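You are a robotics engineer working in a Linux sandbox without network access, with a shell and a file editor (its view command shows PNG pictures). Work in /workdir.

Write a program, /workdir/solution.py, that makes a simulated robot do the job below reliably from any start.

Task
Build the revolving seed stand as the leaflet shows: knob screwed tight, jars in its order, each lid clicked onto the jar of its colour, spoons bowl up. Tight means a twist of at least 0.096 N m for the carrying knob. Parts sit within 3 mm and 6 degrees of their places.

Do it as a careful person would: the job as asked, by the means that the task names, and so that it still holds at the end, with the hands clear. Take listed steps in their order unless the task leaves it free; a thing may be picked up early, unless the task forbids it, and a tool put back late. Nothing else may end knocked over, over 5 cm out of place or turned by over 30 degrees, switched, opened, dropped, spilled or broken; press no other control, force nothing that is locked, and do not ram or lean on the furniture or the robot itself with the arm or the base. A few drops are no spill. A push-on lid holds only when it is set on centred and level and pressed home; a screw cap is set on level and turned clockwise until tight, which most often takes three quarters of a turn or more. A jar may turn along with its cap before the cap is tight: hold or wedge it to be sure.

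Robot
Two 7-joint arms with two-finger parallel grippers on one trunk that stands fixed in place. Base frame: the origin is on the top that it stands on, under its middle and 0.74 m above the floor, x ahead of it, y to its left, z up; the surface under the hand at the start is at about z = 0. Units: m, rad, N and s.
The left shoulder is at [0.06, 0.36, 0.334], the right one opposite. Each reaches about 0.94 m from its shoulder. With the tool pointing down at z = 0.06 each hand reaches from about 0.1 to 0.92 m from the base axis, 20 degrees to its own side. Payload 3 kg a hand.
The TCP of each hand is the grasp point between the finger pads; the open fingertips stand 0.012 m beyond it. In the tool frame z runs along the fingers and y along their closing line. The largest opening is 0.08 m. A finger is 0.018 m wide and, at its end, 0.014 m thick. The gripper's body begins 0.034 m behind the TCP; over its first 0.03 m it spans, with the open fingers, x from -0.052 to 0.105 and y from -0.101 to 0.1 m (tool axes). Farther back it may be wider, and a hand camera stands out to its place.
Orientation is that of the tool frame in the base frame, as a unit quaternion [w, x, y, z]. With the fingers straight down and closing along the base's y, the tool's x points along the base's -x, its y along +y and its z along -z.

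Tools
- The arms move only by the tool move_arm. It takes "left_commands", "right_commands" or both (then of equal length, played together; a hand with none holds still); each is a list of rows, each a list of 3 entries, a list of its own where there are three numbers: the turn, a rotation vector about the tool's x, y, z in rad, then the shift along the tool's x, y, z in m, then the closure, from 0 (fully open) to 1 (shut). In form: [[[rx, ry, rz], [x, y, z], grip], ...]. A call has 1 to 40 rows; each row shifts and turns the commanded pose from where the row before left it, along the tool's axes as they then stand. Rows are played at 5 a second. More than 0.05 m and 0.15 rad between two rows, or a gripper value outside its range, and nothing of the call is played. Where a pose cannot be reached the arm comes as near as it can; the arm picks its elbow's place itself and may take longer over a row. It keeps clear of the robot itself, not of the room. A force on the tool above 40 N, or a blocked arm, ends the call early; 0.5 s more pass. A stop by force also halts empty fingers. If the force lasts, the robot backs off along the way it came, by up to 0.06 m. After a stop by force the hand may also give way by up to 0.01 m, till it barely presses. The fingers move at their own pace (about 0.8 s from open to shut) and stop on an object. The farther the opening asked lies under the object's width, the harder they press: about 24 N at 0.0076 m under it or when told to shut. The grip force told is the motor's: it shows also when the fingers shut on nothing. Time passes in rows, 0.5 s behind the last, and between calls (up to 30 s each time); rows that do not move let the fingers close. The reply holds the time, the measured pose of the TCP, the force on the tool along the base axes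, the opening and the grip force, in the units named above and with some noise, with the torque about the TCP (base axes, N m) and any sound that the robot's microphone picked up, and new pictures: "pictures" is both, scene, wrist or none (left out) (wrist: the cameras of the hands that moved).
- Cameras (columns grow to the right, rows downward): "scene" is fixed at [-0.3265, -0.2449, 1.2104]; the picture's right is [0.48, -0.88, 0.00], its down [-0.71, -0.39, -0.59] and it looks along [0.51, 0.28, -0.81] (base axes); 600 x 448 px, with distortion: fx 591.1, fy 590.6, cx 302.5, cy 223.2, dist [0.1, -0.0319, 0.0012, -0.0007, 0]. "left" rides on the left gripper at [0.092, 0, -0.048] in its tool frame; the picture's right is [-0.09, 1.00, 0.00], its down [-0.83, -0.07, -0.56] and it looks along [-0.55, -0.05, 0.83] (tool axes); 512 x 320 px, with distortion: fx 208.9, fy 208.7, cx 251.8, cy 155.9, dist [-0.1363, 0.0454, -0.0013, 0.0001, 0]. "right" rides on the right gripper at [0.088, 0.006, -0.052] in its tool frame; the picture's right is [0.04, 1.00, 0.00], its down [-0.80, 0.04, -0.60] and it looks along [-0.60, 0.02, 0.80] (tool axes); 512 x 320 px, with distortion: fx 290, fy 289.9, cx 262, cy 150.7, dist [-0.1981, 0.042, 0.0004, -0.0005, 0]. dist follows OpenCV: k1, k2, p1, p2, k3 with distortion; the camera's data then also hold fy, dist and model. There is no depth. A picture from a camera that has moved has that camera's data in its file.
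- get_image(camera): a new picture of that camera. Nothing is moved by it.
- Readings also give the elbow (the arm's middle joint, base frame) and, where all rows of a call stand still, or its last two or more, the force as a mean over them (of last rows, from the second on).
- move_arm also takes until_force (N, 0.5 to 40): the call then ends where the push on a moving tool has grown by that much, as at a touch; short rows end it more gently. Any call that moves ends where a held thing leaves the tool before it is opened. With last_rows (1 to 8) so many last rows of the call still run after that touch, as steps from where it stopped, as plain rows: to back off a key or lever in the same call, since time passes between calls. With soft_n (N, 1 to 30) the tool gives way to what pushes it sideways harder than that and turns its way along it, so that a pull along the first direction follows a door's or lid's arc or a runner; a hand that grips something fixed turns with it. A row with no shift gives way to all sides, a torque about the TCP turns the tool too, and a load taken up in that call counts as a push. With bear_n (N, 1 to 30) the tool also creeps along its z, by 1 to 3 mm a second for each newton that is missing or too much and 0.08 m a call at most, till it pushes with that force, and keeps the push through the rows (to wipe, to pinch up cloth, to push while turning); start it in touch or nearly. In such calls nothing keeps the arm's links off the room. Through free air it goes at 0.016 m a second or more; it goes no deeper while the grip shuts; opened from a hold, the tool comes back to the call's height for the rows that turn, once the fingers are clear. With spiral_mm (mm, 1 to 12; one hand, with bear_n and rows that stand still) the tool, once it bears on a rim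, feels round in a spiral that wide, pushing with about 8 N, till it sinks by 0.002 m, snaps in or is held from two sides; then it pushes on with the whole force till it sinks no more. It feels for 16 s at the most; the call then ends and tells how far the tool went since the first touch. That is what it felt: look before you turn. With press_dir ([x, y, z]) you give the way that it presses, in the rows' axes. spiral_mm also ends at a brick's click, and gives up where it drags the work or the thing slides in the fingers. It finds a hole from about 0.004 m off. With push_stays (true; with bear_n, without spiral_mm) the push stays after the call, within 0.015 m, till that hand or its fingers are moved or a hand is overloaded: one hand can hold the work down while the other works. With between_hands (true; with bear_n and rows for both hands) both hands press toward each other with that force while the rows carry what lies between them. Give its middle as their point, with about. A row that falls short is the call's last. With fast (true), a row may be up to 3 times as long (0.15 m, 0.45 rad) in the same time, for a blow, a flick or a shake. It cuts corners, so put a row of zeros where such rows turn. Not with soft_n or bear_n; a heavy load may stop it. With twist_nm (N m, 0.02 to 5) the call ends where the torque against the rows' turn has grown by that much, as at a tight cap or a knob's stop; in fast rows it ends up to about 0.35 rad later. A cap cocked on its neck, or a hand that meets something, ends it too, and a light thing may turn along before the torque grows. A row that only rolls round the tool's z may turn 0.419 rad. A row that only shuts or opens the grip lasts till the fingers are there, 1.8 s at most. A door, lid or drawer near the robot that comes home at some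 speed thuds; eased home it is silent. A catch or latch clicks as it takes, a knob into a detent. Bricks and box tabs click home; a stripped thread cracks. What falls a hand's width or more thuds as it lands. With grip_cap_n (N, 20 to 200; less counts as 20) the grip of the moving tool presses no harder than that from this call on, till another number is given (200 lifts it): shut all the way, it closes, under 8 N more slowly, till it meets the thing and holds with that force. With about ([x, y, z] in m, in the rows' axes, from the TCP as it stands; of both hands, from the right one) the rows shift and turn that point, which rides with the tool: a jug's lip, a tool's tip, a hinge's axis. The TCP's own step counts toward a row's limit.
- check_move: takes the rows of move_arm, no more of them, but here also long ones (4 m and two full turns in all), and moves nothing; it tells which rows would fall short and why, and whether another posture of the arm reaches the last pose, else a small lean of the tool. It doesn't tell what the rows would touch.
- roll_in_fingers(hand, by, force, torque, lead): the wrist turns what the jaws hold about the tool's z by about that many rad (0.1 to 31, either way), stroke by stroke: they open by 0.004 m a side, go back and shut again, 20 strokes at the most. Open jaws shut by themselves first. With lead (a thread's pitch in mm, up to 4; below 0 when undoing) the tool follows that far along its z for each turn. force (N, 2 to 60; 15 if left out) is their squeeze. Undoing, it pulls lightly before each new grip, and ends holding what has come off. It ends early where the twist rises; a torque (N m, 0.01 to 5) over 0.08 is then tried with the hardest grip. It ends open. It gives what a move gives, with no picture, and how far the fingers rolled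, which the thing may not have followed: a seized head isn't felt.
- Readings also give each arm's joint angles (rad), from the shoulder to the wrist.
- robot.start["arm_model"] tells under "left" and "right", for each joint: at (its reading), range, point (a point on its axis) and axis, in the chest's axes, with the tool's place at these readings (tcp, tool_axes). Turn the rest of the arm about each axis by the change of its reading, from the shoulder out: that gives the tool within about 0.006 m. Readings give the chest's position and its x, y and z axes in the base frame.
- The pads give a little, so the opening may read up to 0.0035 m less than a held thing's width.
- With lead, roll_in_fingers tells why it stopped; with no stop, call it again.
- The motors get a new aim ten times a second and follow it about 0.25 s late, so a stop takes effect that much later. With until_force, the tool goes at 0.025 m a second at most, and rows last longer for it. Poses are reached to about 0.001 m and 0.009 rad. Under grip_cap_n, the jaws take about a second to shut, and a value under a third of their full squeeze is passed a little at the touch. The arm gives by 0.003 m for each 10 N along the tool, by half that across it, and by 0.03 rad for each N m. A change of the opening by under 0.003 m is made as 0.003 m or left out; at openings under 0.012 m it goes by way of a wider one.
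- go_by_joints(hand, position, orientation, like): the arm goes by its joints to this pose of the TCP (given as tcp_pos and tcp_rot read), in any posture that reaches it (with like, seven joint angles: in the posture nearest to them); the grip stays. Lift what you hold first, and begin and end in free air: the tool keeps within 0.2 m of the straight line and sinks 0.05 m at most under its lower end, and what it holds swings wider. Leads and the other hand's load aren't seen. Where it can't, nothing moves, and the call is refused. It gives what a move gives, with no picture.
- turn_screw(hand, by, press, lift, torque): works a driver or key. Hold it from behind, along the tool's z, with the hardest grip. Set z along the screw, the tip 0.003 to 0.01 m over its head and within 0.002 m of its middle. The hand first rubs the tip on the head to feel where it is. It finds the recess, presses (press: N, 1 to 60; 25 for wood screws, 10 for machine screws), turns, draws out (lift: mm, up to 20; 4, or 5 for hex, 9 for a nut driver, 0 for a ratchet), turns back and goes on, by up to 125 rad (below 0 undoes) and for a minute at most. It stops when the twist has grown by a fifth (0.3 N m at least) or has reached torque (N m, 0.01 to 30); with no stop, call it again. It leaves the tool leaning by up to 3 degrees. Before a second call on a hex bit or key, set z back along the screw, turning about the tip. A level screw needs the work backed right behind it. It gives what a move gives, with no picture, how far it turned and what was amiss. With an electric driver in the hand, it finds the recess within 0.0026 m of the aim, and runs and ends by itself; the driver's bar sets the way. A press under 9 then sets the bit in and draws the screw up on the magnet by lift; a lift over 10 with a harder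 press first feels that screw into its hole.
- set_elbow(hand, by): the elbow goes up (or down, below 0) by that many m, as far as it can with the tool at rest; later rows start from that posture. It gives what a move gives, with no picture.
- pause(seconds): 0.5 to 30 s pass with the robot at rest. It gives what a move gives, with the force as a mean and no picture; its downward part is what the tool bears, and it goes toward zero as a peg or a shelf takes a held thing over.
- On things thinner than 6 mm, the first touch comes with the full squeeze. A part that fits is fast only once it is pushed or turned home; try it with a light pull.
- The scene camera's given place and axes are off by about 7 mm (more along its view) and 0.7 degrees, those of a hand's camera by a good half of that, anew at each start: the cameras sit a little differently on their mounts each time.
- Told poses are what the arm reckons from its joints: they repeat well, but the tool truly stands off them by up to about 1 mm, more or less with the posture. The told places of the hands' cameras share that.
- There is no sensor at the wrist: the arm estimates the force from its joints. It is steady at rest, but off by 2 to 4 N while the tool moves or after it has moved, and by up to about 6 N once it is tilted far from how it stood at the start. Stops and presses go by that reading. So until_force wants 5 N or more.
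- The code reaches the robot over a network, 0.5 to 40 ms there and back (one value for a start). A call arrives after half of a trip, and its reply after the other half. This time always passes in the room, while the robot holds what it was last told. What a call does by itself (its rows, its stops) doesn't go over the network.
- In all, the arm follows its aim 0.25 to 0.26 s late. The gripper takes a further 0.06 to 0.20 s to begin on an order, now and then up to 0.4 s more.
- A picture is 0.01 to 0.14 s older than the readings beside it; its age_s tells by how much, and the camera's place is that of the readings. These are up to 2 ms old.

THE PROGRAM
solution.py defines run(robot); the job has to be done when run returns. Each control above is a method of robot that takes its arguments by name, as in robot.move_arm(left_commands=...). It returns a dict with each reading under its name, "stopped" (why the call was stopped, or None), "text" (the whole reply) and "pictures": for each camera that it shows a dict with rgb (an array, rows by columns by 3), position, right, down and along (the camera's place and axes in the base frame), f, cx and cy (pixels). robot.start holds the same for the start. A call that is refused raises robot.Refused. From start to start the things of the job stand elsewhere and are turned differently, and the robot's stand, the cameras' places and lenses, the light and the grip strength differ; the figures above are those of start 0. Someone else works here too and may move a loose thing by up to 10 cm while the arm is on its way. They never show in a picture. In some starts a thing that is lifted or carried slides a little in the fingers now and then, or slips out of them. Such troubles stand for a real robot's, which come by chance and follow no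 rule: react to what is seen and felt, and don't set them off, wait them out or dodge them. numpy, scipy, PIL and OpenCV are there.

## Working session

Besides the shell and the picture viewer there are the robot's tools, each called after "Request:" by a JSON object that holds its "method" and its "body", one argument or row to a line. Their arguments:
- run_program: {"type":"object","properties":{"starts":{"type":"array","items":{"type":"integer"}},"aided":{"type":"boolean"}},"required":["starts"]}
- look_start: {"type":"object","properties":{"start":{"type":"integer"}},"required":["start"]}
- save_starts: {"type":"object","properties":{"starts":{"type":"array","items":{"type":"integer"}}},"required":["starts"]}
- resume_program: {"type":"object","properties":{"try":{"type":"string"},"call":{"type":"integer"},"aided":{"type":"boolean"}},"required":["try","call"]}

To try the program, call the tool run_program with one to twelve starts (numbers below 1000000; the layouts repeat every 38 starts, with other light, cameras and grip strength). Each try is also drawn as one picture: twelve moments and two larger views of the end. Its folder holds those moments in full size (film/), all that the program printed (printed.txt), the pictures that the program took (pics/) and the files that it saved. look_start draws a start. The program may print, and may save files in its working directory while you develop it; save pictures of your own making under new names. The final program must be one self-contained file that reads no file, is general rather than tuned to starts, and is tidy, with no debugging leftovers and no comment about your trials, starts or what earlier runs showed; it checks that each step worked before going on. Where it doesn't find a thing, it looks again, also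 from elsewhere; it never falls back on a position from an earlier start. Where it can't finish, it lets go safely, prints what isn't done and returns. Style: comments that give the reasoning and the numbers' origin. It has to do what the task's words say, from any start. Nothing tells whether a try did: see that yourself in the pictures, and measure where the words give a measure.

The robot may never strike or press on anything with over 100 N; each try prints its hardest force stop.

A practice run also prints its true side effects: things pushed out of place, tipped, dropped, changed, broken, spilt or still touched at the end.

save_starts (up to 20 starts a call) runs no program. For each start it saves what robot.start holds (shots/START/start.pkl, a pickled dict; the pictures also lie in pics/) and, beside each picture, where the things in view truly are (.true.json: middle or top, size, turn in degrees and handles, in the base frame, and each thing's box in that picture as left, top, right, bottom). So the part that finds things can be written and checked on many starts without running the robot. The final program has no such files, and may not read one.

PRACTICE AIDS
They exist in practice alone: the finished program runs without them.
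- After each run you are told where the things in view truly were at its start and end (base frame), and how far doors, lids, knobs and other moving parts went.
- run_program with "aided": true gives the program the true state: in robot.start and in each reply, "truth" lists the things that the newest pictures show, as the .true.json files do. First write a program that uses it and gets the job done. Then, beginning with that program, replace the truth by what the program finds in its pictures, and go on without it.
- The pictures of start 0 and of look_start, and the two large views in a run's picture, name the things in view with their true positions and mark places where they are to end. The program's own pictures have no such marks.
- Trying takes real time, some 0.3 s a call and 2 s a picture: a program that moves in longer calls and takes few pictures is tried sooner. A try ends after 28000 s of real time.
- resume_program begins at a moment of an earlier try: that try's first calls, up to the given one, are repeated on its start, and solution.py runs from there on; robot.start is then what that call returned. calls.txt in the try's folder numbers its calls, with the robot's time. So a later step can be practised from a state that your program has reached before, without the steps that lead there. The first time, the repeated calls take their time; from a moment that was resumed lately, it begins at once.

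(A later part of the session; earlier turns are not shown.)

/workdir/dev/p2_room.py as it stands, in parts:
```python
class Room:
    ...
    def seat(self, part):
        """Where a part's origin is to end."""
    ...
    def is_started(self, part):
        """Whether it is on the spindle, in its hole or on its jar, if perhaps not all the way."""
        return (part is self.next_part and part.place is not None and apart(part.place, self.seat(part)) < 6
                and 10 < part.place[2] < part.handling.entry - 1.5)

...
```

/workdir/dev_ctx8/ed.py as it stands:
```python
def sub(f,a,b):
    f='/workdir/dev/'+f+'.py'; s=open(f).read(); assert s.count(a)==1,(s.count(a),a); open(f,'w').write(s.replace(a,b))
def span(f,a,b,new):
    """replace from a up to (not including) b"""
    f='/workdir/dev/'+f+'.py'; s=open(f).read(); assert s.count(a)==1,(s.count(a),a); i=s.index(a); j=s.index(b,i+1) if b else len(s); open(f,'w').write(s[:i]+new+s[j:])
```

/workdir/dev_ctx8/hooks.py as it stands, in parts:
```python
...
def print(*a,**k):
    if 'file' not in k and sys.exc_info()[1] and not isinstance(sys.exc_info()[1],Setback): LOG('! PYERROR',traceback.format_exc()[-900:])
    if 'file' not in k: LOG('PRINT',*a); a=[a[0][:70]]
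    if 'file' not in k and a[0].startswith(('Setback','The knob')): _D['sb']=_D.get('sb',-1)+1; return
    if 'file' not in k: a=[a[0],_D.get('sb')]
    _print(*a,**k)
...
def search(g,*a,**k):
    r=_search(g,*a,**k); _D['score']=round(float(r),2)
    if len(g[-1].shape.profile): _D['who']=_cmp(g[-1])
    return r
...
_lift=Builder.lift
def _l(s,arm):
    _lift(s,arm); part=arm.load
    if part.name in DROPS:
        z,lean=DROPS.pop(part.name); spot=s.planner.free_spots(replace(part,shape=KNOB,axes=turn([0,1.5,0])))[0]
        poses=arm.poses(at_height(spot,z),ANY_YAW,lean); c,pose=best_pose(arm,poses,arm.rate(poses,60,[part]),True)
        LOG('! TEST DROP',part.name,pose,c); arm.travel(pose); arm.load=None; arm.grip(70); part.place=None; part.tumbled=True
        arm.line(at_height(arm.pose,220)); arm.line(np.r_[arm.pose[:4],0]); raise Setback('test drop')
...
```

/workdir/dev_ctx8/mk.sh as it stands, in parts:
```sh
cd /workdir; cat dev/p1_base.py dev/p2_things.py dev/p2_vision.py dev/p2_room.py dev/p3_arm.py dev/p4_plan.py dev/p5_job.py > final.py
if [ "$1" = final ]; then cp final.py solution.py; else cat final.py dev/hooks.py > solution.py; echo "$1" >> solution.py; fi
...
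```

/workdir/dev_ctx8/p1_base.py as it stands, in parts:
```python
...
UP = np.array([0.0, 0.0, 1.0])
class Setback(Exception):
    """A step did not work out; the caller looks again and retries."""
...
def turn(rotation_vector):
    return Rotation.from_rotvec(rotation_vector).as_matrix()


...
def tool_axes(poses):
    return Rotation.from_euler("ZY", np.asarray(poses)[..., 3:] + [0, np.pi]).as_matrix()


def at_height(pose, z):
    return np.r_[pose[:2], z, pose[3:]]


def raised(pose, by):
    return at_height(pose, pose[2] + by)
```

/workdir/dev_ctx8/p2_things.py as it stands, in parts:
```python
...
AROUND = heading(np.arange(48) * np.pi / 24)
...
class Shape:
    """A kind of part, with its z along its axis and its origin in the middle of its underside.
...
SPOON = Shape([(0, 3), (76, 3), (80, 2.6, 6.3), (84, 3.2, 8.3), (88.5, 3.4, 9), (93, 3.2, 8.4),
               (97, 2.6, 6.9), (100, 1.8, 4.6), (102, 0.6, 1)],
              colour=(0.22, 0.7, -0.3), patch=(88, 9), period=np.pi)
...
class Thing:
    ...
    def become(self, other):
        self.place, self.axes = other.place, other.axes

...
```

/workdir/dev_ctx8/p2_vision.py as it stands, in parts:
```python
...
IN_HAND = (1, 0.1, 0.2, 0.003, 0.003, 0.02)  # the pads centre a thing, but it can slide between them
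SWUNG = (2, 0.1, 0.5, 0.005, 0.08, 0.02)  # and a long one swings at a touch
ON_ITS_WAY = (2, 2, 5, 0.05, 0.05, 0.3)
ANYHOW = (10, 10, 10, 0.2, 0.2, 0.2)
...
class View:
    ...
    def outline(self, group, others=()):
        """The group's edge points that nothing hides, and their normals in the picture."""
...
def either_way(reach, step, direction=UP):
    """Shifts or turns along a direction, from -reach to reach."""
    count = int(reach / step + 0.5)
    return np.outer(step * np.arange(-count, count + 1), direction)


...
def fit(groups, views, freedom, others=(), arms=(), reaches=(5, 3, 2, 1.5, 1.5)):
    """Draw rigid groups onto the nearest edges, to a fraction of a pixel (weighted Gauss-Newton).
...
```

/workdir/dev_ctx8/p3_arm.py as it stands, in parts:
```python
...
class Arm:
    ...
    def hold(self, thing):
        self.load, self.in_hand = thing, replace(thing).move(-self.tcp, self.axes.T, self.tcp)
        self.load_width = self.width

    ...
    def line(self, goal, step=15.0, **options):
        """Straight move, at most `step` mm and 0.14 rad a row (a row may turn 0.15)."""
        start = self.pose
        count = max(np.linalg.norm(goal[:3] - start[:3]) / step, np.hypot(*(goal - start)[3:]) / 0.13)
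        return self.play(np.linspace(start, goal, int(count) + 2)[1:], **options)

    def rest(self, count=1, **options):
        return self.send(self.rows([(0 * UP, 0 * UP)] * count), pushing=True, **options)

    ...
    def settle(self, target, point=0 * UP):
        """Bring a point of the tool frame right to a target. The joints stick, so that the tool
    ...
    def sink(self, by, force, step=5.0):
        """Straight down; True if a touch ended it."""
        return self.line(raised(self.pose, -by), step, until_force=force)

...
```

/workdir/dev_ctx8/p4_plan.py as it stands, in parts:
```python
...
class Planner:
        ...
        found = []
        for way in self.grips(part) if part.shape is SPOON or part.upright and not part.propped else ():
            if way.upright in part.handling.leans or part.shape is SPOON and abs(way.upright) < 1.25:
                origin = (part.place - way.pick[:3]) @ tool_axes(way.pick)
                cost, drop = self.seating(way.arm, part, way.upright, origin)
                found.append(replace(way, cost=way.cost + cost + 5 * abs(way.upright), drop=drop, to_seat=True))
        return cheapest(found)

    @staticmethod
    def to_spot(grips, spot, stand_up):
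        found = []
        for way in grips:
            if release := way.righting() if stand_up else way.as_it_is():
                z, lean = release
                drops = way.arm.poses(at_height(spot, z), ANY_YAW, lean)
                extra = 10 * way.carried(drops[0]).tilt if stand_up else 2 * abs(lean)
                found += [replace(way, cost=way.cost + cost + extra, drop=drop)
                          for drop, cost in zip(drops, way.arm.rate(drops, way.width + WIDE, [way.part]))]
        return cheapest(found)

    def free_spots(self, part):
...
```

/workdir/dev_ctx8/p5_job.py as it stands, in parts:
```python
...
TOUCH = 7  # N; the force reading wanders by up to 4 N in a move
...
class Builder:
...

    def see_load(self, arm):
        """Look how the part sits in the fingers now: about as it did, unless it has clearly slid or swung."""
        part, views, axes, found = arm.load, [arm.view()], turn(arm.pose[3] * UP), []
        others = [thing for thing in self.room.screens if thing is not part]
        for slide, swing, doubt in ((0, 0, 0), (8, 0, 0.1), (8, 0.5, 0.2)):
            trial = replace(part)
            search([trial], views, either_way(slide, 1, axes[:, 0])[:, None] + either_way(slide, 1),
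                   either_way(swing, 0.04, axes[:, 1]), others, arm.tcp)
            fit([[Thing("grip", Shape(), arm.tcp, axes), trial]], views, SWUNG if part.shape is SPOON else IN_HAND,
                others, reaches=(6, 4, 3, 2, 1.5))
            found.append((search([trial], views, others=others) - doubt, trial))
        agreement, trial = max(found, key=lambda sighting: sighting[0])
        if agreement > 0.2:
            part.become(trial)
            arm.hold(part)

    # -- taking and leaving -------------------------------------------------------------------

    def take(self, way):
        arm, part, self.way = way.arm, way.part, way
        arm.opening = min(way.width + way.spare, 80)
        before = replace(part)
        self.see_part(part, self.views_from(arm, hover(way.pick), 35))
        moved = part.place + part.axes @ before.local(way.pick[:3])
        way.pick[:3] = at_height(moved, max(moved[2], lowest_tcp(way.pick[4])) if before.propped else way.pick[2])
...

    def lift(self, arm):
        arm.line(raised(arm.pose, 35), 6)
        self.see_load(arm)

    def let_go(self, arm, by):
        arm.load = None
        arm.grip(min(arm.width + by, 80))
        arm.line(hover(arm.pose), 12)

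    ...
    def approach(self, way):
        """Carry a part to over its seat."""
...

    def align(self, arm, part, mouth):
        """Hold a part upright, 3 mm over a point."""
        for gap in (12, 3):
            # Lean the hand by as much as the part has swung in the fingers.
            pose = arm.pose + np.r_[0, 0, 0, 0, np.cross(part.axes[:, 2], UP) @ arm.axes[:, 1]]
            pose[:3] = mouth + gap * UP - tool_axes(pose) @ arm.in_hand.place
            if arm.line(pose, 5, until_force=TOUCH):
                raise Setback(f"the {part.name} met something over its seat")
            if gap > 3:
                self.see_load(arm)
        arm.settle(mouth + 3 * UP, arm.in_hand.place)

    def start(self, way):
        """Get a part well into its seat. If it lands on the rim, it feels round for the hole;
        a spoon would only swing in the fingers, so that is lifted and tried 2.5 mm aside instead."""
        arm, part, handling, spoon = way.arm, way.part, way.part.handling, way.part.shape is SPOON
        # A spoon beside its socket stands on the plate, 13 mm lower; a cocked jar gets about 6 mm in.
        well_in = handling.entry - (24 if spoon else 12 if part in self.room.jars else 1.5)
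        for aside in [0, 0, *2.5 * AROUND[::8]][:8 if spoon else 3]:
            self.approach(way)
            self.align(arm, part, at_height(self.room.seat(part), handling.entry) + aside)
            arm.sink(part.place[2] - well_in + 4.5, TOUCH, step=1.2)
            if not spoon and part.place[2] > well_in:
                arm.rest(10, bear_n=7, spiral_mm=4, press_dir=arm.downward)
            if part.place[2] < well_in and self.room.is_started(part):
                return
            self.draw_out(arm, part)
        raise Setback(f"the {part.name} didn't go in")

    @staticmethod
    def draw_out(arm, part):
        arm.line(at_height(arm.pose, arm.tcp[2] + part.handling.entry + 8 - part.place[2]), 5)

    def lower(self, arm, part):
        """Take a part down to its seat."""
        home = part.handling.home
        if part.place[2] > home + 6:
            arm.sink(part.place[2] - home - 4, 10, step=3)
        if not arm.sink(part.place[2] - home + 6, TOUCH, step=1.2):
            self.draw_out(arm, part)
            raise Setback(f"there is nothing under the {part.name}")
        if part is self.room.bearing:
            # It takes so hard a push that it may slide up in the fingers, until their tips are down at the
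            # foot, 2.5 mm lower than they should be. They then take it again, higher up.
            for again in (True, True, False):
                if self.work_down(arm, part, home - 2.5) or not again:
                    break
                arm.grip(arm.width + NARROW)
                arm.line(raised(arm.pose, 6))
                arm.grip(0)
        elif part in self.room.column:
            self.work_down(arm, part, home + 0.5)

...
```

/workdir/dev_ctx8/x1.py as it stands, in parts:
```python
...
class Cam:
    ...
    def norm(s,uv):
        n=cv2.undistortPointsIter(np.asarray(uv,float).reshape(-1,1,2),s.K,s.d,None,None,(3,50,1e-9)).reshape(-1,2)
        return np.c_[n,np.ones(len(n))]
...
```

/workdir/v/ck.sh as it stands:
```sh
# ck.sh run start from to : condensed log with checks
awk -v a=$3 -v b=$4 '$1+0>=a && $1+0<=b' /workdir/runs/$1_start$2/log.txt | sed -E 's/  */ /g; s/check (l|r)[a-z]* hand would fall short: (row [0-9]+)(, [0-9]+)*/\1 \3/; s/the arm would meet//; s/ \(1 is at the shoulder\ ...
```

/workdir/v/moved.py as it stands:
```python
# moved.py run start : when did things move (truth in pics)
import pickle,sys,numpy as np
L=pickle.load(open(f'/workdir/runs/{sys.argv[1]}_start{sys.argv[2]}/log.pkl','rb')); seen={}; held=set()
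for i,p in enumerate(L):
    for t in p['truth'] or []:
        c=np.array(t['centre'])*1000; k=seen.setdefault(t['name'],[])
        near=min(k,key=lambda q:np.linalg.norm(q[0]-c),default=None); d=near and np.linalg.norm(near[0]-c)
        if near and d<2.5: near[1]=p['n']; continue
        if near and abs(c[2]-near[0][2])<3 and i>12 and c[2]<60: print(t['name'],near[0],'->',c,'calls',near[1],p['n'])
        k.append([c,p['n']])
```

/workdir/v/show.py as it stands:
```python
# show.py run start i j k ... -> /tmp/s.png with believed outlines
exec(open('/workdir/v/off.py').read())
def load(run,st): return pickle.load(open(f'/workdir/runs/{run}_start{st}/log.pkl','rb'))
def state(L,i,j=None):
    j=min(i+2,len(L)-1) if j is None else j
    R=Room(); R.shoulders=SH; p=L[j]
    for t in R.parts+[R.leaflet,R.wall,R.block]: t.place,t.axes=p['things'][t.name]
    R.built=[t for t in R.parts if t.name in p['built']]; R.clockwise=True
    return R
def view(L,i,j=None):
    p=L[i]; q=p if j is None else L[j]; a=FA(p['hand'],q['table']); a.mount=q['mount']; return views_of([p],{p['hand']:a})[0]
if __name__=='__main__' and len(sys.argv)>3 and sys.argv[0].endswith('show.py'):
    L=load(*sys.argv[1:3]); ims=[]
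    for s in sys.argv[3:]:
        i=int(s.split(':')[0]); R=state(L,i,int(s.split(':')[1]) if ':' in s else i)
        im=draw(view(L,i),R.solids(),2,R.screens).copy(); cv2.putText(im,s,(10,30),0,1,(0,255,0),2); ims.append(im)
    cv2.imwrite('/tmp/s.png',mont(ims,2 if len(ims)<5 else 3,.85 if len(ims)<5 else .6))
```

```bash
cd /workdir && cat > /tmp/e2.py <<'EOF'
import sys; sys.path.insert(0,'/workdir/dev'); from ed import *
span('p5_job','    def see_load(self, arm):','    # -- taking and leaving',
'''    def see_load(self, arm):
        """Look whether the part has slid or swung in the fingers.

        One picture tells its pose less well than the grip did, so another pose has to fit far better to count.
        """
        part, view, axes, found = arm.load, arm.view(), turn(arm.pose[3] * UP), []
        others = [thing for thing in self.room.screens if thing is not part]
        if len(view.outline([part], others)[0]) < 0.6 * len(view.outline([part])[0]):
            return  # it is behind the knob
        for aside, slide, swing, doubt in ((0, 0, 0, 0), (1, 9, 0, 0.25), (3, 9, 0.5, 0.35)):
            trial = replace(part)
            search([trial], [view], either_way(aside, 1, axes[:, 0])[:, None] + either_way(slide, 1),
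                   either_way(swing, 0.04, axes[:, 1]), others, arm.tcp)
            fit([[Thing("grip", Shape(), arm.tcp, axes), trial]], [view], IN_HAND, others, reaches=(6, 4, 3, 2, 1.5))
            found.append((search([trial], [view], others=others) - doubt, doubt, trial))
        agreement, doubt, trial = max(found, key=lambda sighting: sighting[0])
        if doubt and agreement > 0.2:
            part.become(trial)
            arm.hold(part)

''')
span('p5_job','    def lift(self, arm):','    def let_go(','''    @staticmethod
    def lift(arm):
        arm.line(raised(arm.pose, 35), 6)

''')
span('p5_job','    def align(self, arm, part, mouth):','    def lower(self',
'''    def align(self, arm, part, mouth):
        """Hold a part upright, 3 mm over a point. It may touch up to 9 mm early, if it has slid unseen."""
        if part.shape is not SPOON:  # of which the camera sees only the stem, and that looks the same however it sits
            self.see_load(arm)
        # Lean the hand by as much as the part has swung in the fingers.
        pose = arm.pose + np.r_[0, 0, 0, 0, np.cross(part.axes[:, 2], UP) @ arm.axes[:, 1]]
        pose[:3] = mouth - tool_axes(pose) @ arm.in_hand.place
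        if arm.line(raised(pose, 12), 5, until_force=TOUCH):
            raise Setback(f"the {part.name} met something over its seat")
        if not arm.line(raised(pose, 3), 3, until_force=TOUCH):
            arm.settle(mouth + 3 * UP, arm.in_hand.place)

    def start(self, way):
        """Get a part well into its seat. If it lands on the rim, it feels round for the hole. A spoon would only
        swing in the fingers, so that is lifted and tried aside instead, farthest in the way that it can swing."""
        arm, part, handling, spoon = way.arm, way.part, way.part.handling, way.part.shape is SPOON
        # A spoon beside its socket stands on the plate, 13 mm lower; a cocked jar gets about 6 mm in.
        well_in = handling.entry - (24 if spoon else 12 if part in self.room.jars else 1.5)
        for aside in [0 * UP, *2.5 * AROUND[::8], *5 * AROUND[::24]] if spoon else [0 * UP, *2.5 * AROUND[::24]]:
            self.approach(way)
            self.align(arm, part, at_height(self.room.seat(part), handling.entry) + turn(arm.pose[3] * UP) @ aside)
            arm.sink(part.place[2] - well_in + 4.5, TOUCH, step=1.2)
            if not spoon and part.place[2] > well_in:
                arm.rest(10, bear_n=7, spiral_mm=4, press_dir=arm.downward)
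            if part.place[2] < well_in and self.room.is_started(part):
                return
            self.draw_out(arm, part)
        raise Setback(f"the {part.name} didn't go in")

    @staticmethod
    def draw_out(arm, part):
        arm.line(at_height(arm.pose, arm.tcp[2] + part.handling.entry + 12 - part.place[2]), 5)

''')
sub('p2_vision','SWUNG = (2, 0.1, 0.5, 0.005, 0.08, 0.02)  # and a long one swings at a touch\n','')
sub('hooks','    _lift(s,arm); part','    _lift(arm); part')
EOF
python3 /tmp/e2.py; sh v/ck.sh 045 18 2138 2149 | cut -c1-150 | grep -v check; sh v/ck.sh 045 18 2220 2227 | grep pic
```

```text
2141 2267.8 > take === spoon 1 right [ 452.5 -365.4 79.2 -1.6 0.8] -> [ 226.4 -148.5 100.8 2.1 0.8] seat=True
2143 2274.3 . r 21 [ 487.1 -364.6 105.3] F [-2. -1. 4.] M -0.05 w 24.4 0.0 
2144 2274.3 . pic 243
2146 2276.0 . r 5 [ 417.5 -365.1 105.6] F [-2. -1. 4.] M -0.03 w 24.4 0.1 
2147 2276.0 . pic 244
2149 2277.4 . r 4 [ 452.5 -365.4 105.4] F [-4. -1. 3.] M -0.1 w 24.4 0.0 
2149 2277.4 ! see_part the spoon 1 isn't where it was score 0.0 spoon 1[ 450.6 -361.7 7.7]t1.3 err[ 0.6 -1.2 -0.2]T2
2149 2277.4 PRINT Setback: the spoon 1 isn't where it was.
2222 2348.2 . pic 257
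2225 2349.8 . pic 258
```

```bash
cd /workdir && python3 v/show.py 045 18 243:243 244:244 257:257 258:258;  sh v/ck.sh 045 18 2300 2860 | grep -E 'take ===|!|STAND|DRAG' | cut -c1-150
```

```text
2305 2424.4 ! see_part the spoon 1 isn't where it was score 0.21 spoon 1[ 450.3 -360.6 7.8]t1.4 err[ 0.3 -0.2 -0.1]T2
2375 2488.0 > take === spoon 1 right [ 451.5 -366.3 79.3 -1.6 0.8] -> [ 228.8 -146.8 100.8 1.8 0.8] seat=True
2418 2546.0 ! drive_home the spoon 1 isn't home score 0.56 spoon 1[ 234.9 -147.1 47. ]t1.3 err[ 2.5 1.9 17.1]T4
2472 2619.2 > take === spoon 1 left [ 233.9 -150.1 106.5 -0.3 0. ] -> [ 232.4 -149.8 100.8 -0.3 0. ] seat=True
2502 2663.6 ! go_by_joints left [-2.72 1.46 2.38 2.65 -0.78 1.81 0.88] clock: 2663.6
2526 2664.6 > take === spoon 2 right [ 449.6 -259.5 79.3 -1.3 0. ] -> [ 326.9 -142.6 100.8 0.7 0. ] seat=True
2663 2725.8 > take === spoon 3 right [ 373.8 -300.3 14.4 -0.9 0.4] -> [300. 108. 15.9 -0.8 0.4] seat=False
2786 2803.2 > take === spoon 3 left [335.9 70.4 14.8 -0.8 0.8] -> [ 292.6 -235.1 94.2 -3.9 -0.8] seat=True
2805 2835.2 ! start the left arm out of reach score 0.65 spoon 3[291.2 116.5 35.8]t91.4 err[ 0.9 -0.9 -3.1]T90
2810 2837.0 ! set_down the left arm finds no clear way score 0.65 spoon 3[291.2 116.5 35.8]t91.4 err[ 0.9 -0.9 -3.1]T90
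2814 2846.3 ! go_by_joints left [-1.93 -1.24 2.72 0.45 0.64 2.28 -2.82] clock: 2846.3
2838 2870.0 > carry_stand === STAND knob left [ 280.9 -171.6 128.6 0. 0. ] -> [ 217.2 -235.3 128.6 0. 0. ]
2851 2898.1 ! carry_stand the left arm out of reach score 0.61 spoon 2[ 325.2 -141.1 29.3]t0.0 err[ 0.2 0.9 -0.3]T0
```

View /tmp/s.png

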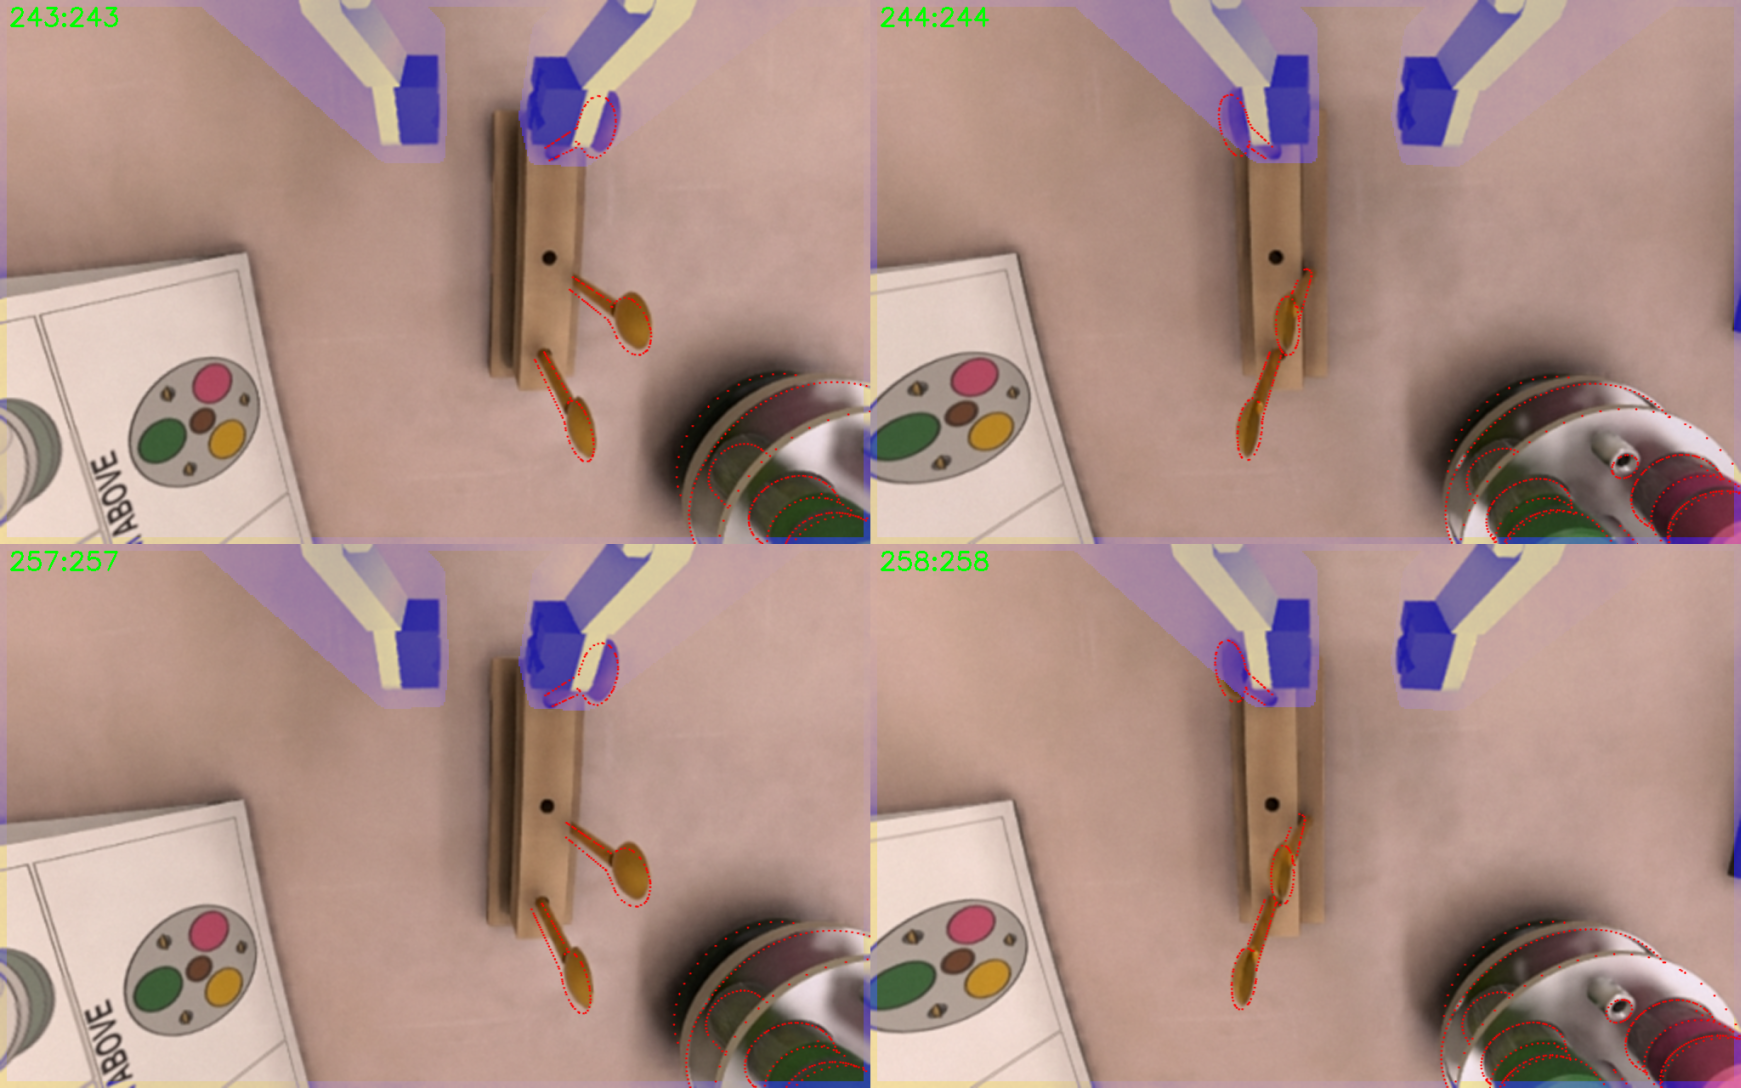

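```bash
cd /workdir && (sh v/ck.sh 045 18 2480 2502;  sh v/ck.sh 045 18 2795 2812; sh v/ck.sh 045 18 2845 2856) | cut -c1-175 | grep -v ' pic'; grep -n "spoon 3" runs/045_start18/log.txt | grep -E "find_all|see_tumbled" | sed -E 's/ +/ /g; s/(.{25}).*(spoon 3[^T]*T[0-9]*).*/\1 \2/' | head -5
```

```text
2480 2629.0 . l 2 [ 233. -149.5 157.8] F [ 3. -1. -2.] M -0.16 w 14.5 0.1 
2480 2629.0 < see_part 0.45 spoon 1[ 232.2 -151.2 32.4]t2.7 err[0.8 0.6 2.8]T4
2481 2630.0 . l 1 [ 234.2 -148.8 147.1] F [ 3. 0. -1.] M -0.04 w 14.5 0.1 
2482 2632.8 . l 11 {uf7} [ 233.8 -148.3 95.5] F [ 4. -1. -1.] M -0.06 w 14.5 0.0 
2483 2633.5 . l 1 [ 234.4 -148.9 95.5] F [ 3. -1. -1.] M -0.04 w 14.5 0.0 
2484 2634.4 . l 1 [ 234.4 -148.9 95.6] F [ 4. -1. -1.] M -0.06 w 5.2 27.6 
2485 2635.9 . l 8 {uf7} [ 234.3 -149.8 95. ] F [3. 0. 1.] M -0.01 w 5.2 27.9 stopped in row 5 (left hand): touch
2486 2636.7 . l 1 [ 234.2 -149.7 95. ] F [ 4. -0. 1.] M -0.01 w 5.2 27.4 
2486 2636.7 < lower felt 2.5
2487 2638.1 . l 1 [ 234.4 -148.9 94.5] F [ 3. -1. -2.] M -0.15 w 14.2 0.0 
2488 2639.9 . l 6 [ 234.3 -148.8 154.2] F [ 4. 0. -3.] M -0.24 w 14.2 0.1 
2492 2641.4 . l 2 [ 244.9 -101.2 154.5] F [ 4. -1. -2.] M 0.02 w 79.8 0.1 
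2495 2643.4 . l 4 [ 219.7 -198.5 154.1] F [ 2. -0. -1.] M -0.13 w 79.8 0.1 
2498 2644.7 . l 3 [ 232.1 -149.5 154.4] F [ 2. -1. -2.] M 0.01 w 79.8 0.0 
2498 2644.7 < see_on_seat True 0.38 spoon 1[ 231.7 -148.4 32.2]t3.0 err[1.2 0.7 2.5]T3
2498 2644.7 < see_stand 0.54 foot[ 281.5 -171.4 1.7]t0.4 err[0.5 1.3 2.6]T0 plate yaw -26.2 t0.3 [-0.12 -0.47 58.71]
2500 2657.0 . l 31 [254.1 560.1 372. ] F [ 3. 0. -0.] M -0.16 w 79.8 0.1 
2501 2657.7 . l 1 [254.1 560.2 372. ] F [ 3. 0. -1.] M -0.13 w 79.8 0.2 
2502 2663.6 ! go_by_joints left [-2.72 1.46 2.38 2.65 -0.78 1.81 0.88] clock: 2663.6
2795 2815.2 . l 1 [336.9 68.1 62.4] F [ 2. -3. 0.] M -0.05 w 24.4 0.2 
2796 2818.0 . l 11 {uf7} [336.9 67.1 10.6] F [ 4. -2. 0.] M 0.25 w 24.4 0.0 
2797 2818.7 . l 1 [336.9 67.2 10.8] F [ 4. -2. 0.] M 0.27 w 24.4 0.1 
2798 2819.4 . l 1 [336.1 68. 9.6] F [ 5. -2. 0.] M 0.24 w 24.4 0.1 
2799 2821.3 . l 9 {uf7} [336.5 67.4 5.8] F [ 4. -2. 1.] M 0.24 w 24.1 0.0 stopped in row 6 (left hand): touch
2800 2822.4 . l 1 [336.5 67.4 5.8] F [ 4. -2. 0.] M 0.23 w 4.6 28.2 
2801 2824.1 . l 6 [336.5 67.7 40.5] F [ 2. -2. -1.] M -0.03 w 4.6 27.7 
2801 2824.1 > see_load [38.4 0. 54.51] [-0.74 -0. -0.67]
2802 2824.1 < see_load 0.65 [38.64 0.21 54.25] [-0.75 -0. -0.66] spoon 3[291.9 116. 38.2]t93.6 err[ 1.5 -1.4 -2.6]T90
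2804 2832.9 . l 36 [ 292.1 -236.3 206.1] F [ 3. -2. 0.] M 0.01 w 4.6 28.0 
2805 2835.2 . l 13 {uf7} [ 292.4 -235.8 167.6] F [ 2. -3. 1.] M 0.0 w 4.6 28.3 left hand out of reach, approached as far as the arm can: row 9 (row 9:
2805 2835.2 ! start the left arm out of reach score 0.65 spoon 3[291.2 116.5 35.8]t91.4 err[ 0.9 -0.9 -3.1]T90
2805 2835.2 PRINT Setback: the left arm out of reach.
2806 2837.0 . l 6 [ 291.5 -234.1 197.8] F [ 2. -2. -1.] M -0.03 w 4.6 28.2 
2807 2837.0 l  (row 1: joint 3 at its end; short by 0.018 0.0 A
2808 2837.0 l  (row 1: joint 3 at its end; short by 0.018 0.0 A
2809 2837.0 l  (row 1: joint 3 at its end; short by 0.018 0.0 A
2810 2837.0 l , 2 (row 1: joint 3 at its end; short by 0.029 0.0 A
2810 2837.0 ! set_down the left arm finds no clear way score 0.65 spoon 3[291.2 116.5 35.8]t91.4 err[ 0.9 -0.9 -3.1]T90
2811 2838.7 . l 1 [ 291.5 -234.3 197.9] F [ 2. -2. -0.] M -0.04 w 13.6 0.1 heard: thud
2812 2839.7 . l 6 [ 291.5 -233.5 207.5] F [ 2. -1. 0.] M -0.07 w 13.6 0.0 left hand out of reach, approached as far as the arm can: row 2 (row 2: join
2812 2839.7 PRINT Setback: the left arm out of reach.
2846 2881.7 . l 2 [ 280.4 -171.8 180.2] F [ 3. -1. -1.] M -0.23 w 46.7 0.0 
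2846 2881.7 < see_stand 0.61 foot[ 280.6 -171.4 2.1]t0.3 err[-0.3 1.3 3. ]T0 plate yaw -25.2 t0.1 [ 0.23 -0.49 58.69]
2847 2888.5 . l 1 [ 281.2 -171.3 179.8] F [ 3. -1. -1.] M -0.04 w 46.7 0.0 
2848 2891.4 . l 12 {uf7} [ 280.9 -171.4 120.6] F [ 4. -1. -1.] M 0.02 w 46.7 0.1 
2849 2892.9 . l 1 [ 280.8 -172.5 120.4] F [ 4. -3. -2.] M -0.06 w 29.0 28.4 
2850 2894.2 . l 4 [ 280.6 -170.7 124.4] F [ 4. 0. -18.] M -0.25 w 28.7 28.0 
2851 2898.1 . l 18 [ 240.5 -211.7 130.3] F [ 4. -0. -19.] M -0.12 w 28.7 27.4 left hand out of reach, approached as far as the arm can: row 13 (row 13
2851 2898.1 ! carry_stand the left arm out of reach score 0.61 spoon 2[ 325.2 -141.1 29.3]t0.0 err[ 0.2 0.9 -0.3]T0
2851 2898.1 PRINT Setback: the left arm out of reach.
2852 2899.7 . l 1 [ 240.2 -210.7 130. ] F [ 4. -1. -1.] M 0.06 w 37.7 0.1 
2853 2901.5 . l 6 [ 240.3 -210.9 190.3] F [ 3. -1. -1.] M -0.13 w 37.7 0.1 
2854 2901.5 l , 5 (row 3:  the other arm; short by 0.032 0.0 A
2855 2901.5 l  (row 2:  the other arm; short by 0.066 0.0 A
2856 2901.5 l , 3 (row 2:  the other arm; short by 0.032 0.0 A
1861:2467 2614.7 < see_tu spoon 3[ 366.6 -290.8 3.3]t89.6 err[ 1.3 -0.5 0.7]T90
1973:2698 2779.7 < see_tu spoon 3[291.4 117.7 3.2]t90.5 err[ 0.3 0.6 -0.1]T90
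2039:2831 2859.8 < find_a spoon 3[ 329.2 -127.3 8.1]t0.9 err[ 4. 15.5 -21.8]T0
2102:2905 2982.5 < see_tu spoon 3[239.7 -61.5 3.1]t89.8 err[-0.1 -0.2 0.7]T90
2117:2928 3037.4 < see_tu spoon 3[302.7 -3.1 3.3]t88.7 err[-0.1 0.1 1.8]T90
```

```bash
cd /workdir && python3 - <<'EOF'
import pickle,numpy as np
L=pickle.load(open('runs/045_start18/log.pkl','rb')); seen=[]
for i,p in enumerate(L[:300]):
    for t in p['truth'] or []:
        if 'spoon' in t['name']:
            c=np.array(t['centre'])*1000
            if not any(np.linalg.norm(c-s)<3 for s in seen): seen.append(c); print(i,p['n'],t['name'],c.round(),t['tilt'])
EOF
grep -E 'take ===' runs/045_start18/log.txt | sed -E 's/ +/ /g' | cut -c1-130 | head -22 | tail -16
```

```text
0 7 seed spoon [ 450. -261.   50.] 2
0 7 seed spoon [ 435. -299.   50.] 4
0 7 seed spoon [ 451. -361.   50.] 2
3 18 spoon block [ 448. -310.    7.] 0
287 2388 seed spoon [ 396. -331.   -6.] 90
287 2388 seed spoon [ 454. -360.   85.] 0
287 2388 spoon block [ 452. -310.    7.] 0
288 2392 seed spoon [ 182. -168.  191.] 1
289 2395 seed spoon [ 278. -140.  192.] 1
290 2401 seed spoon [ 230. -154.  130.] 0
291 2413 seed spoon [ 233. -150.   72.] 3
 600 568.2 > take === knob left [319.1 103.3 48. 0.8 0. ] -> [ 280.4 -171.3 127.8 -0. 0. ] seat=True
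 788 860.4 > take === green jar left [ 304.4 -397.1 57. 0.5 0.4] -> [ 320.5 -187.9 86.3 -0.4 0.4] seat=True
 861 941.5 > take === green jar left [ 290.5 -314.3 57. -0.8 0. ] -> [ 321. -188.3 86.3 -0.2 0. ] seat=True
1048 1007.1 > take === pink jar left [ 199.9 -341.1 57. 0.5 0.8] -> [300. 54. 57. 0.3 0.8] seat=False
1114 1083.1 > take === pink jar left [293.2 53.5 57. 0.8 0. ] -> [ 246.4 -198.6 86.3 -2.3 0. ] seat=True
1191 1160.5 > take === yellow jar left [ 429.7 -101.6 57. -0.3 0. ] -> [ 275.8 -129.2 86.3 -4.4 0. ] seat=True
1275 1237.1 > take === green lid left [ 360.4 -328.6 13.5 -0.3 0. ] -> [ 320.2 -188.8 96.5 -0.3 0. ] seat=True
1444 1469.2 > take === green lid left [ 369. -329.4 13.5 -0.3 0. ] -> [ 321.6 -188.8 96.5 -0.3 0. ] seat=True
1570 1616.6 > take === green lid left [ 374.5 -329.6 13.5 -0.3 0. ] -> [ 320.7 -188.4 96.5 -0.3 0. ] seat=True
1700 1788.8 > take === green lid left [ 388.3 -331.5 16.2 -0. -0.4] -> [ 322.4 -186. 99.2 -3.3 -0.4] seat=True
1788 1869.3 > take === pink lid right [ 437.8 -445.6 13.5 -1. 0. ] -> [456. -24. 13.5 -0.5 0. ] seat=False
1846 1922.7 > take === pink lid left [456.2 -23.9 13.5 0.5 0. ] -> [ 248.3 -199.7 96.5 -2.3 0. ] seat=True
1997 2125.0 > take === pink lid left [456.8 -23.2 13.5 0.5 0. ] -> [ 248.9 -199.4 96.5 -2.3 0. ] seat=True
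2074 2203.4 > take === yellow lid right [ 552.3 -254.6 15.9 2.6 0.4] -> [ 275.2 -129.1 98.9 1.6 0.4] seat=True
2141 2267.8 > take === spoon 1 right [ 452.5 -365.4 79.2 -1.6 0.8] -> [ 226.4 -148.5 100.8 2.1 0.8] seat=True
2219 2341.8 > take === spoon 1 right [ 451.5 -366.2 79.3 -1.6 0.8] -> [ 227.1 -147.9 100.8 2.1 0.8] seat=True
```

```bash
cd /workdir && sh v/ck.sh 045 16 400 2400 | grep -E 'take ===|STAND|DRAG|see_tumbled' | cut -c1-150; python3 v/moved.py 045 16 | grep -vE "sleeve|dish|bearing" | head -12;  sh v/ck.sh 045 16 1105 1115 | grep pic; sh v/ck.sh 045 16 455 469 | grep pic
```

```text
 427 441.9 < see_tumbled sleeve[371. 121.6 45.8]t129.2 err[-0.1 -1.9 -1. ]T117
 458 451.2 > take === sleeve left [373.3 128.2 46.7 1.2 0.6] -> [ 312. -162. 18. -2.9 0.6] seat=False
 518 527.9 < see_tumbled sleeve[374.6 123.6 31.9]t56.7 err[ 1.7 -1.2 -4.1]T117
 556 576.7 > carry_stand === STAND foot right [310.7 144.5 66. 0. 0. ] -> [247.1 208.2 66. 0. 0. ]
 619 617.2 > take === sleeve right [380.4 119.4 16.5 2.8 0.6] -> [ 312. -162. 16.5 1.6 0.6] seat=False
 677 696.0 < see_tumbled sleeve[297.6 196.4 37.3]t75.0 err[-0.4 0.3 -0.9]T117
 718 746.7 > carry_stand === STAND foot right [244.1 208.4 66. 0.3 0. ] -> [160.9 174. 66. 0.3 0. ]
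 842 785.9 > take === sleeve right [311.7 190.1 16.3 -0.4 0.8] -> [366. 183. 16.3 1.6 -0.5] seat=False
 903 869.4 < see_tumbled sleeve[210.8 167.5 39.7]t74.9 err[-0. 0.2 -0.5]T115
 958 945.6 < see_tumbled sleeve[225.8 164.8 45.1]t109.2 err[ 0.8 -0.1 0.6]T115
1002 963.5 > take === sleeve right [217.4 166.1 48.4 -0.2 0.9] -> [363. 180. 17.5 -0.5 0.9] seat=False
1062 1043.5 < see_tumbled sleeve[226.1 164.8 44.9]t110.2 err[ 1.1 -0.2 0.2]T115
1106 1060.5 > take === sleeve right [217.7 166.1 47.9 -0.2 0.9] -> [363. 180. 17.5 -0.5 0.9] seat=False
1166 1138.2 < see_tumbled sleeve[210.5 167.5 40.1]t74.6 err[-0.4 -0. 0. ]T115
1220 1155.3 > take === sleeve right [219. 165.7 51.2 -0.1 0.8] -> [363. 180. 16.3 1.6 -0.5] seat=False
1280 1234.9 < see_tumbled sleeve[225.9 163.9 42.9]t102.2 err[ 0.8 -0.6 -0.8]T115
1326 1252.3 > take === sleeve right [217.3 165.7 49.1 -0.2 0.9] -> [363. 180. 19. -0.5 0.9] seat=False
1386 1332.3 < see_tumbled sleeve[225.5 164.9 45.1]t107.3 err[ 0.4 -0. 0.8]T115
1431 1349.7 > take === sleeve right [217. 166.2 48.7 -0.1 0.9] -> [363. 183. 17.5 -0.5 0.9] seat=False
1491 1430.3 < see_tumbled sleeve[225.9 164.8 45.6]t109.0 err[ 0.9 -0.2 1.1]T115
1535 1447.5 > take === sleeve right [217.5 166. 48.9 -0.1 0.9] -> [363. 180. 17.5 -0.5 0.9] seat=False
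1595 1526.2 < see_tumbled sleeve[224.9 165.2 46.6]t109.1 err[-0.1 0.3 2. ]T115
1650 1544.0 > take === sleeve right [216.5 166.5 50.1 -0.2 0.8] -> [363. 180. 17.8 -0.3 0.8] seat=False
1686 1596.5 < see_tumbled sleeve[374.6 175.8 9.9]t90.0 err[ 0.5 -0.1 0.8]T90
1816 1605.2 > take === sleeve right [366. 178.4 16.3 2.8 0.8] -> [354. 159. 16.3 3.1 -0.5] seat=False
1857 1670.2 < see_tumbled sleeve[350.3 159. -0. ]t0.0 err[ 0.3 -0. 0.4]T0
1940 1680.4 > take === sleeve right [350.3 159. 15. 0.3 0. ] -> [156.6 173.7 59.5 0.8 0. ] seat=True
2003 1766.4 < see_tumbled sleeve[400.7 148.8 -0. ]t0.0 err[-0.3 -0.2 -0.2]T0
2058 1775.6 > take === sleeve right [400.7 148.8 15. 1.8 0. ] -> [156.4 174.4 59.5 1. 0. ] seat=True
2128 1866.0 < see_tumbled sleeve[316.8 189. 9.9]t90.0 err[-0.3 0.5 0.8]T90
2219 1873.9 > take === sleeve right [316.7 180. 16.2 1.6 -0.4] -> [363. 180. 16. -0.5 0.9] seat=False
2256 1931.6 < see_tumbled sleeve[358.4 182.3 -0. ]t0.0 err[ 41.4 1.3 -35.6]T90
2307 1943.9 > take === sleeve right [358.4 182.3 15. 0. 0. ] -> [156.2 174.2 59.5 1. 0. ] seat=True
iron stand foot [316. 144.  39.] -> [312. 145.  39.] calls 464 475
iron stand foot [312. 145.  39.] -> [246. 208.  39.] calls 562 575
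pink jar lid [160. 139.   0.] -> [104. 110.   0.] calls 727 744
iron stand foot [158. 175.  44.] -> [155. 168.  44.] calls 2335 2350
pink jar lid [104. 110.   0.] -> [102. 103.   0.] calls 2335 2350
iron stand foot [155. 168.  44.] -> [153. 160.  44.] calls 2358 2370
pink jar lid [102. 103.   0.] -> [100.  94.   0.] calls 2358 2370
1110 1073.2 . pic 154
1113 1074.6 . pic 155
 461 460.4 . pic 58
 464 461.6 . pic 59
```

```bash
cd /workdir && python3 v/show.py 045 16 58:59 59:60 154:154 155:155; sh v/ck.sh 045 16 465 470 | cut -c1-150;  sh v/ck.sh 045 16 727 742 | cut -c1-150 | grep -v 'short by'; grep find_all runs/045_start16/log.txt | sed -E 's/ +/ /g' | cut -c1-260 | head -5
```

```text
 466 462.6 . l 2 [373. 129.1 99.3] F [-1. 2. 0.] M -0.02 w 36.2 0.0 
 466 462.6 < see_part 0.45 sleeve[371.3 123.8 44.4]t128.8 err[ 0.3 0.3 -3. ]T117
 467 463.4 . l 1 [373.3 130.5 90.5] F [-1. 2. 1.] M 0.08 w 36.2 0.1 
 468 466.2 . l 11 {uf7} [373.7 130.8 38.3] F [-2. 1. 2.] M 0.13 w 36.2 0.4 
 469 467.3 . l 1 [375.3 130.9 38.6] F [3. 1. 0.] M 0.02 w 15.0 29.2 
 469 467.3 ! take the fingers missed the sleeve score 0.45 sleeve[371.3 123.8 44.4]t128.8 err[ 0.3 0.3 -3. ]T117
 469 467.3 PRINT Setback: the fingers missed the sleeve.
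 470 468.2 . l 1 [374. 131.1 37.9] F [0. 1. 0.] M -0.02 w 23.8 0.1 
 727 761.5 . pic 111
 729 762.5 . r 2 [243.3 208.7 119.7] F [ 0. -0. -1.] M 0.08 w 26.2 0.2 
 729 762.5 < see_stand 0.56 foot[246.2 208.3 -0.3]t0.2 err[0.4 0.3 0.1]T0
 730 763.3 . r 1 [245.7 208.3 119.4] F [-1. -0. -1.] M 0.07 w 26.2 0.1 
 731 766.3 . r 12 {uf7} [245.5 207.9 59.3] F [ 0. -0. -1.] M 0.1 w 26.2 0.2 
 732 767.4 . r 1 [245.4 207.9 59.2] F [ 0. -0. -0.] M 0.09 w 7.8 29.5 
 733 768.7 . r 4 [246.3 207.6 69.6] F [ 2. -1. -12.] M -0.19 w 7.8 29.2 
 734 773.1 . r 19 [160.4 172.9 69.8] F [ 1. 0. -11.] M -0.09 w 7.8 29.1 
 735 774.8 . r 6 [161.2 174. 64.3] F [3. 1. 2.] M -0.07 w 7.6 29.3 
 736 776.2 . r 1 [161.7 173.8 64.8] F [ 1. 0. -1.] M -0.09 w 25.6 0.1 
 737 777.9 . r 6 [161.4 173.6 119.7] F [ 2. -0. -1.] M -0.04 w 25.6 0.0 
 46 46.1 < find_all 
 413 414.9 < find_all 
 504 501.3 < find_all 
 552 567.7 < find_all sleeve[371.9 122.2 9.9]t90.0 err[ 7. -11.2 -30.2]T117
 663 667.6 < find_all 
```

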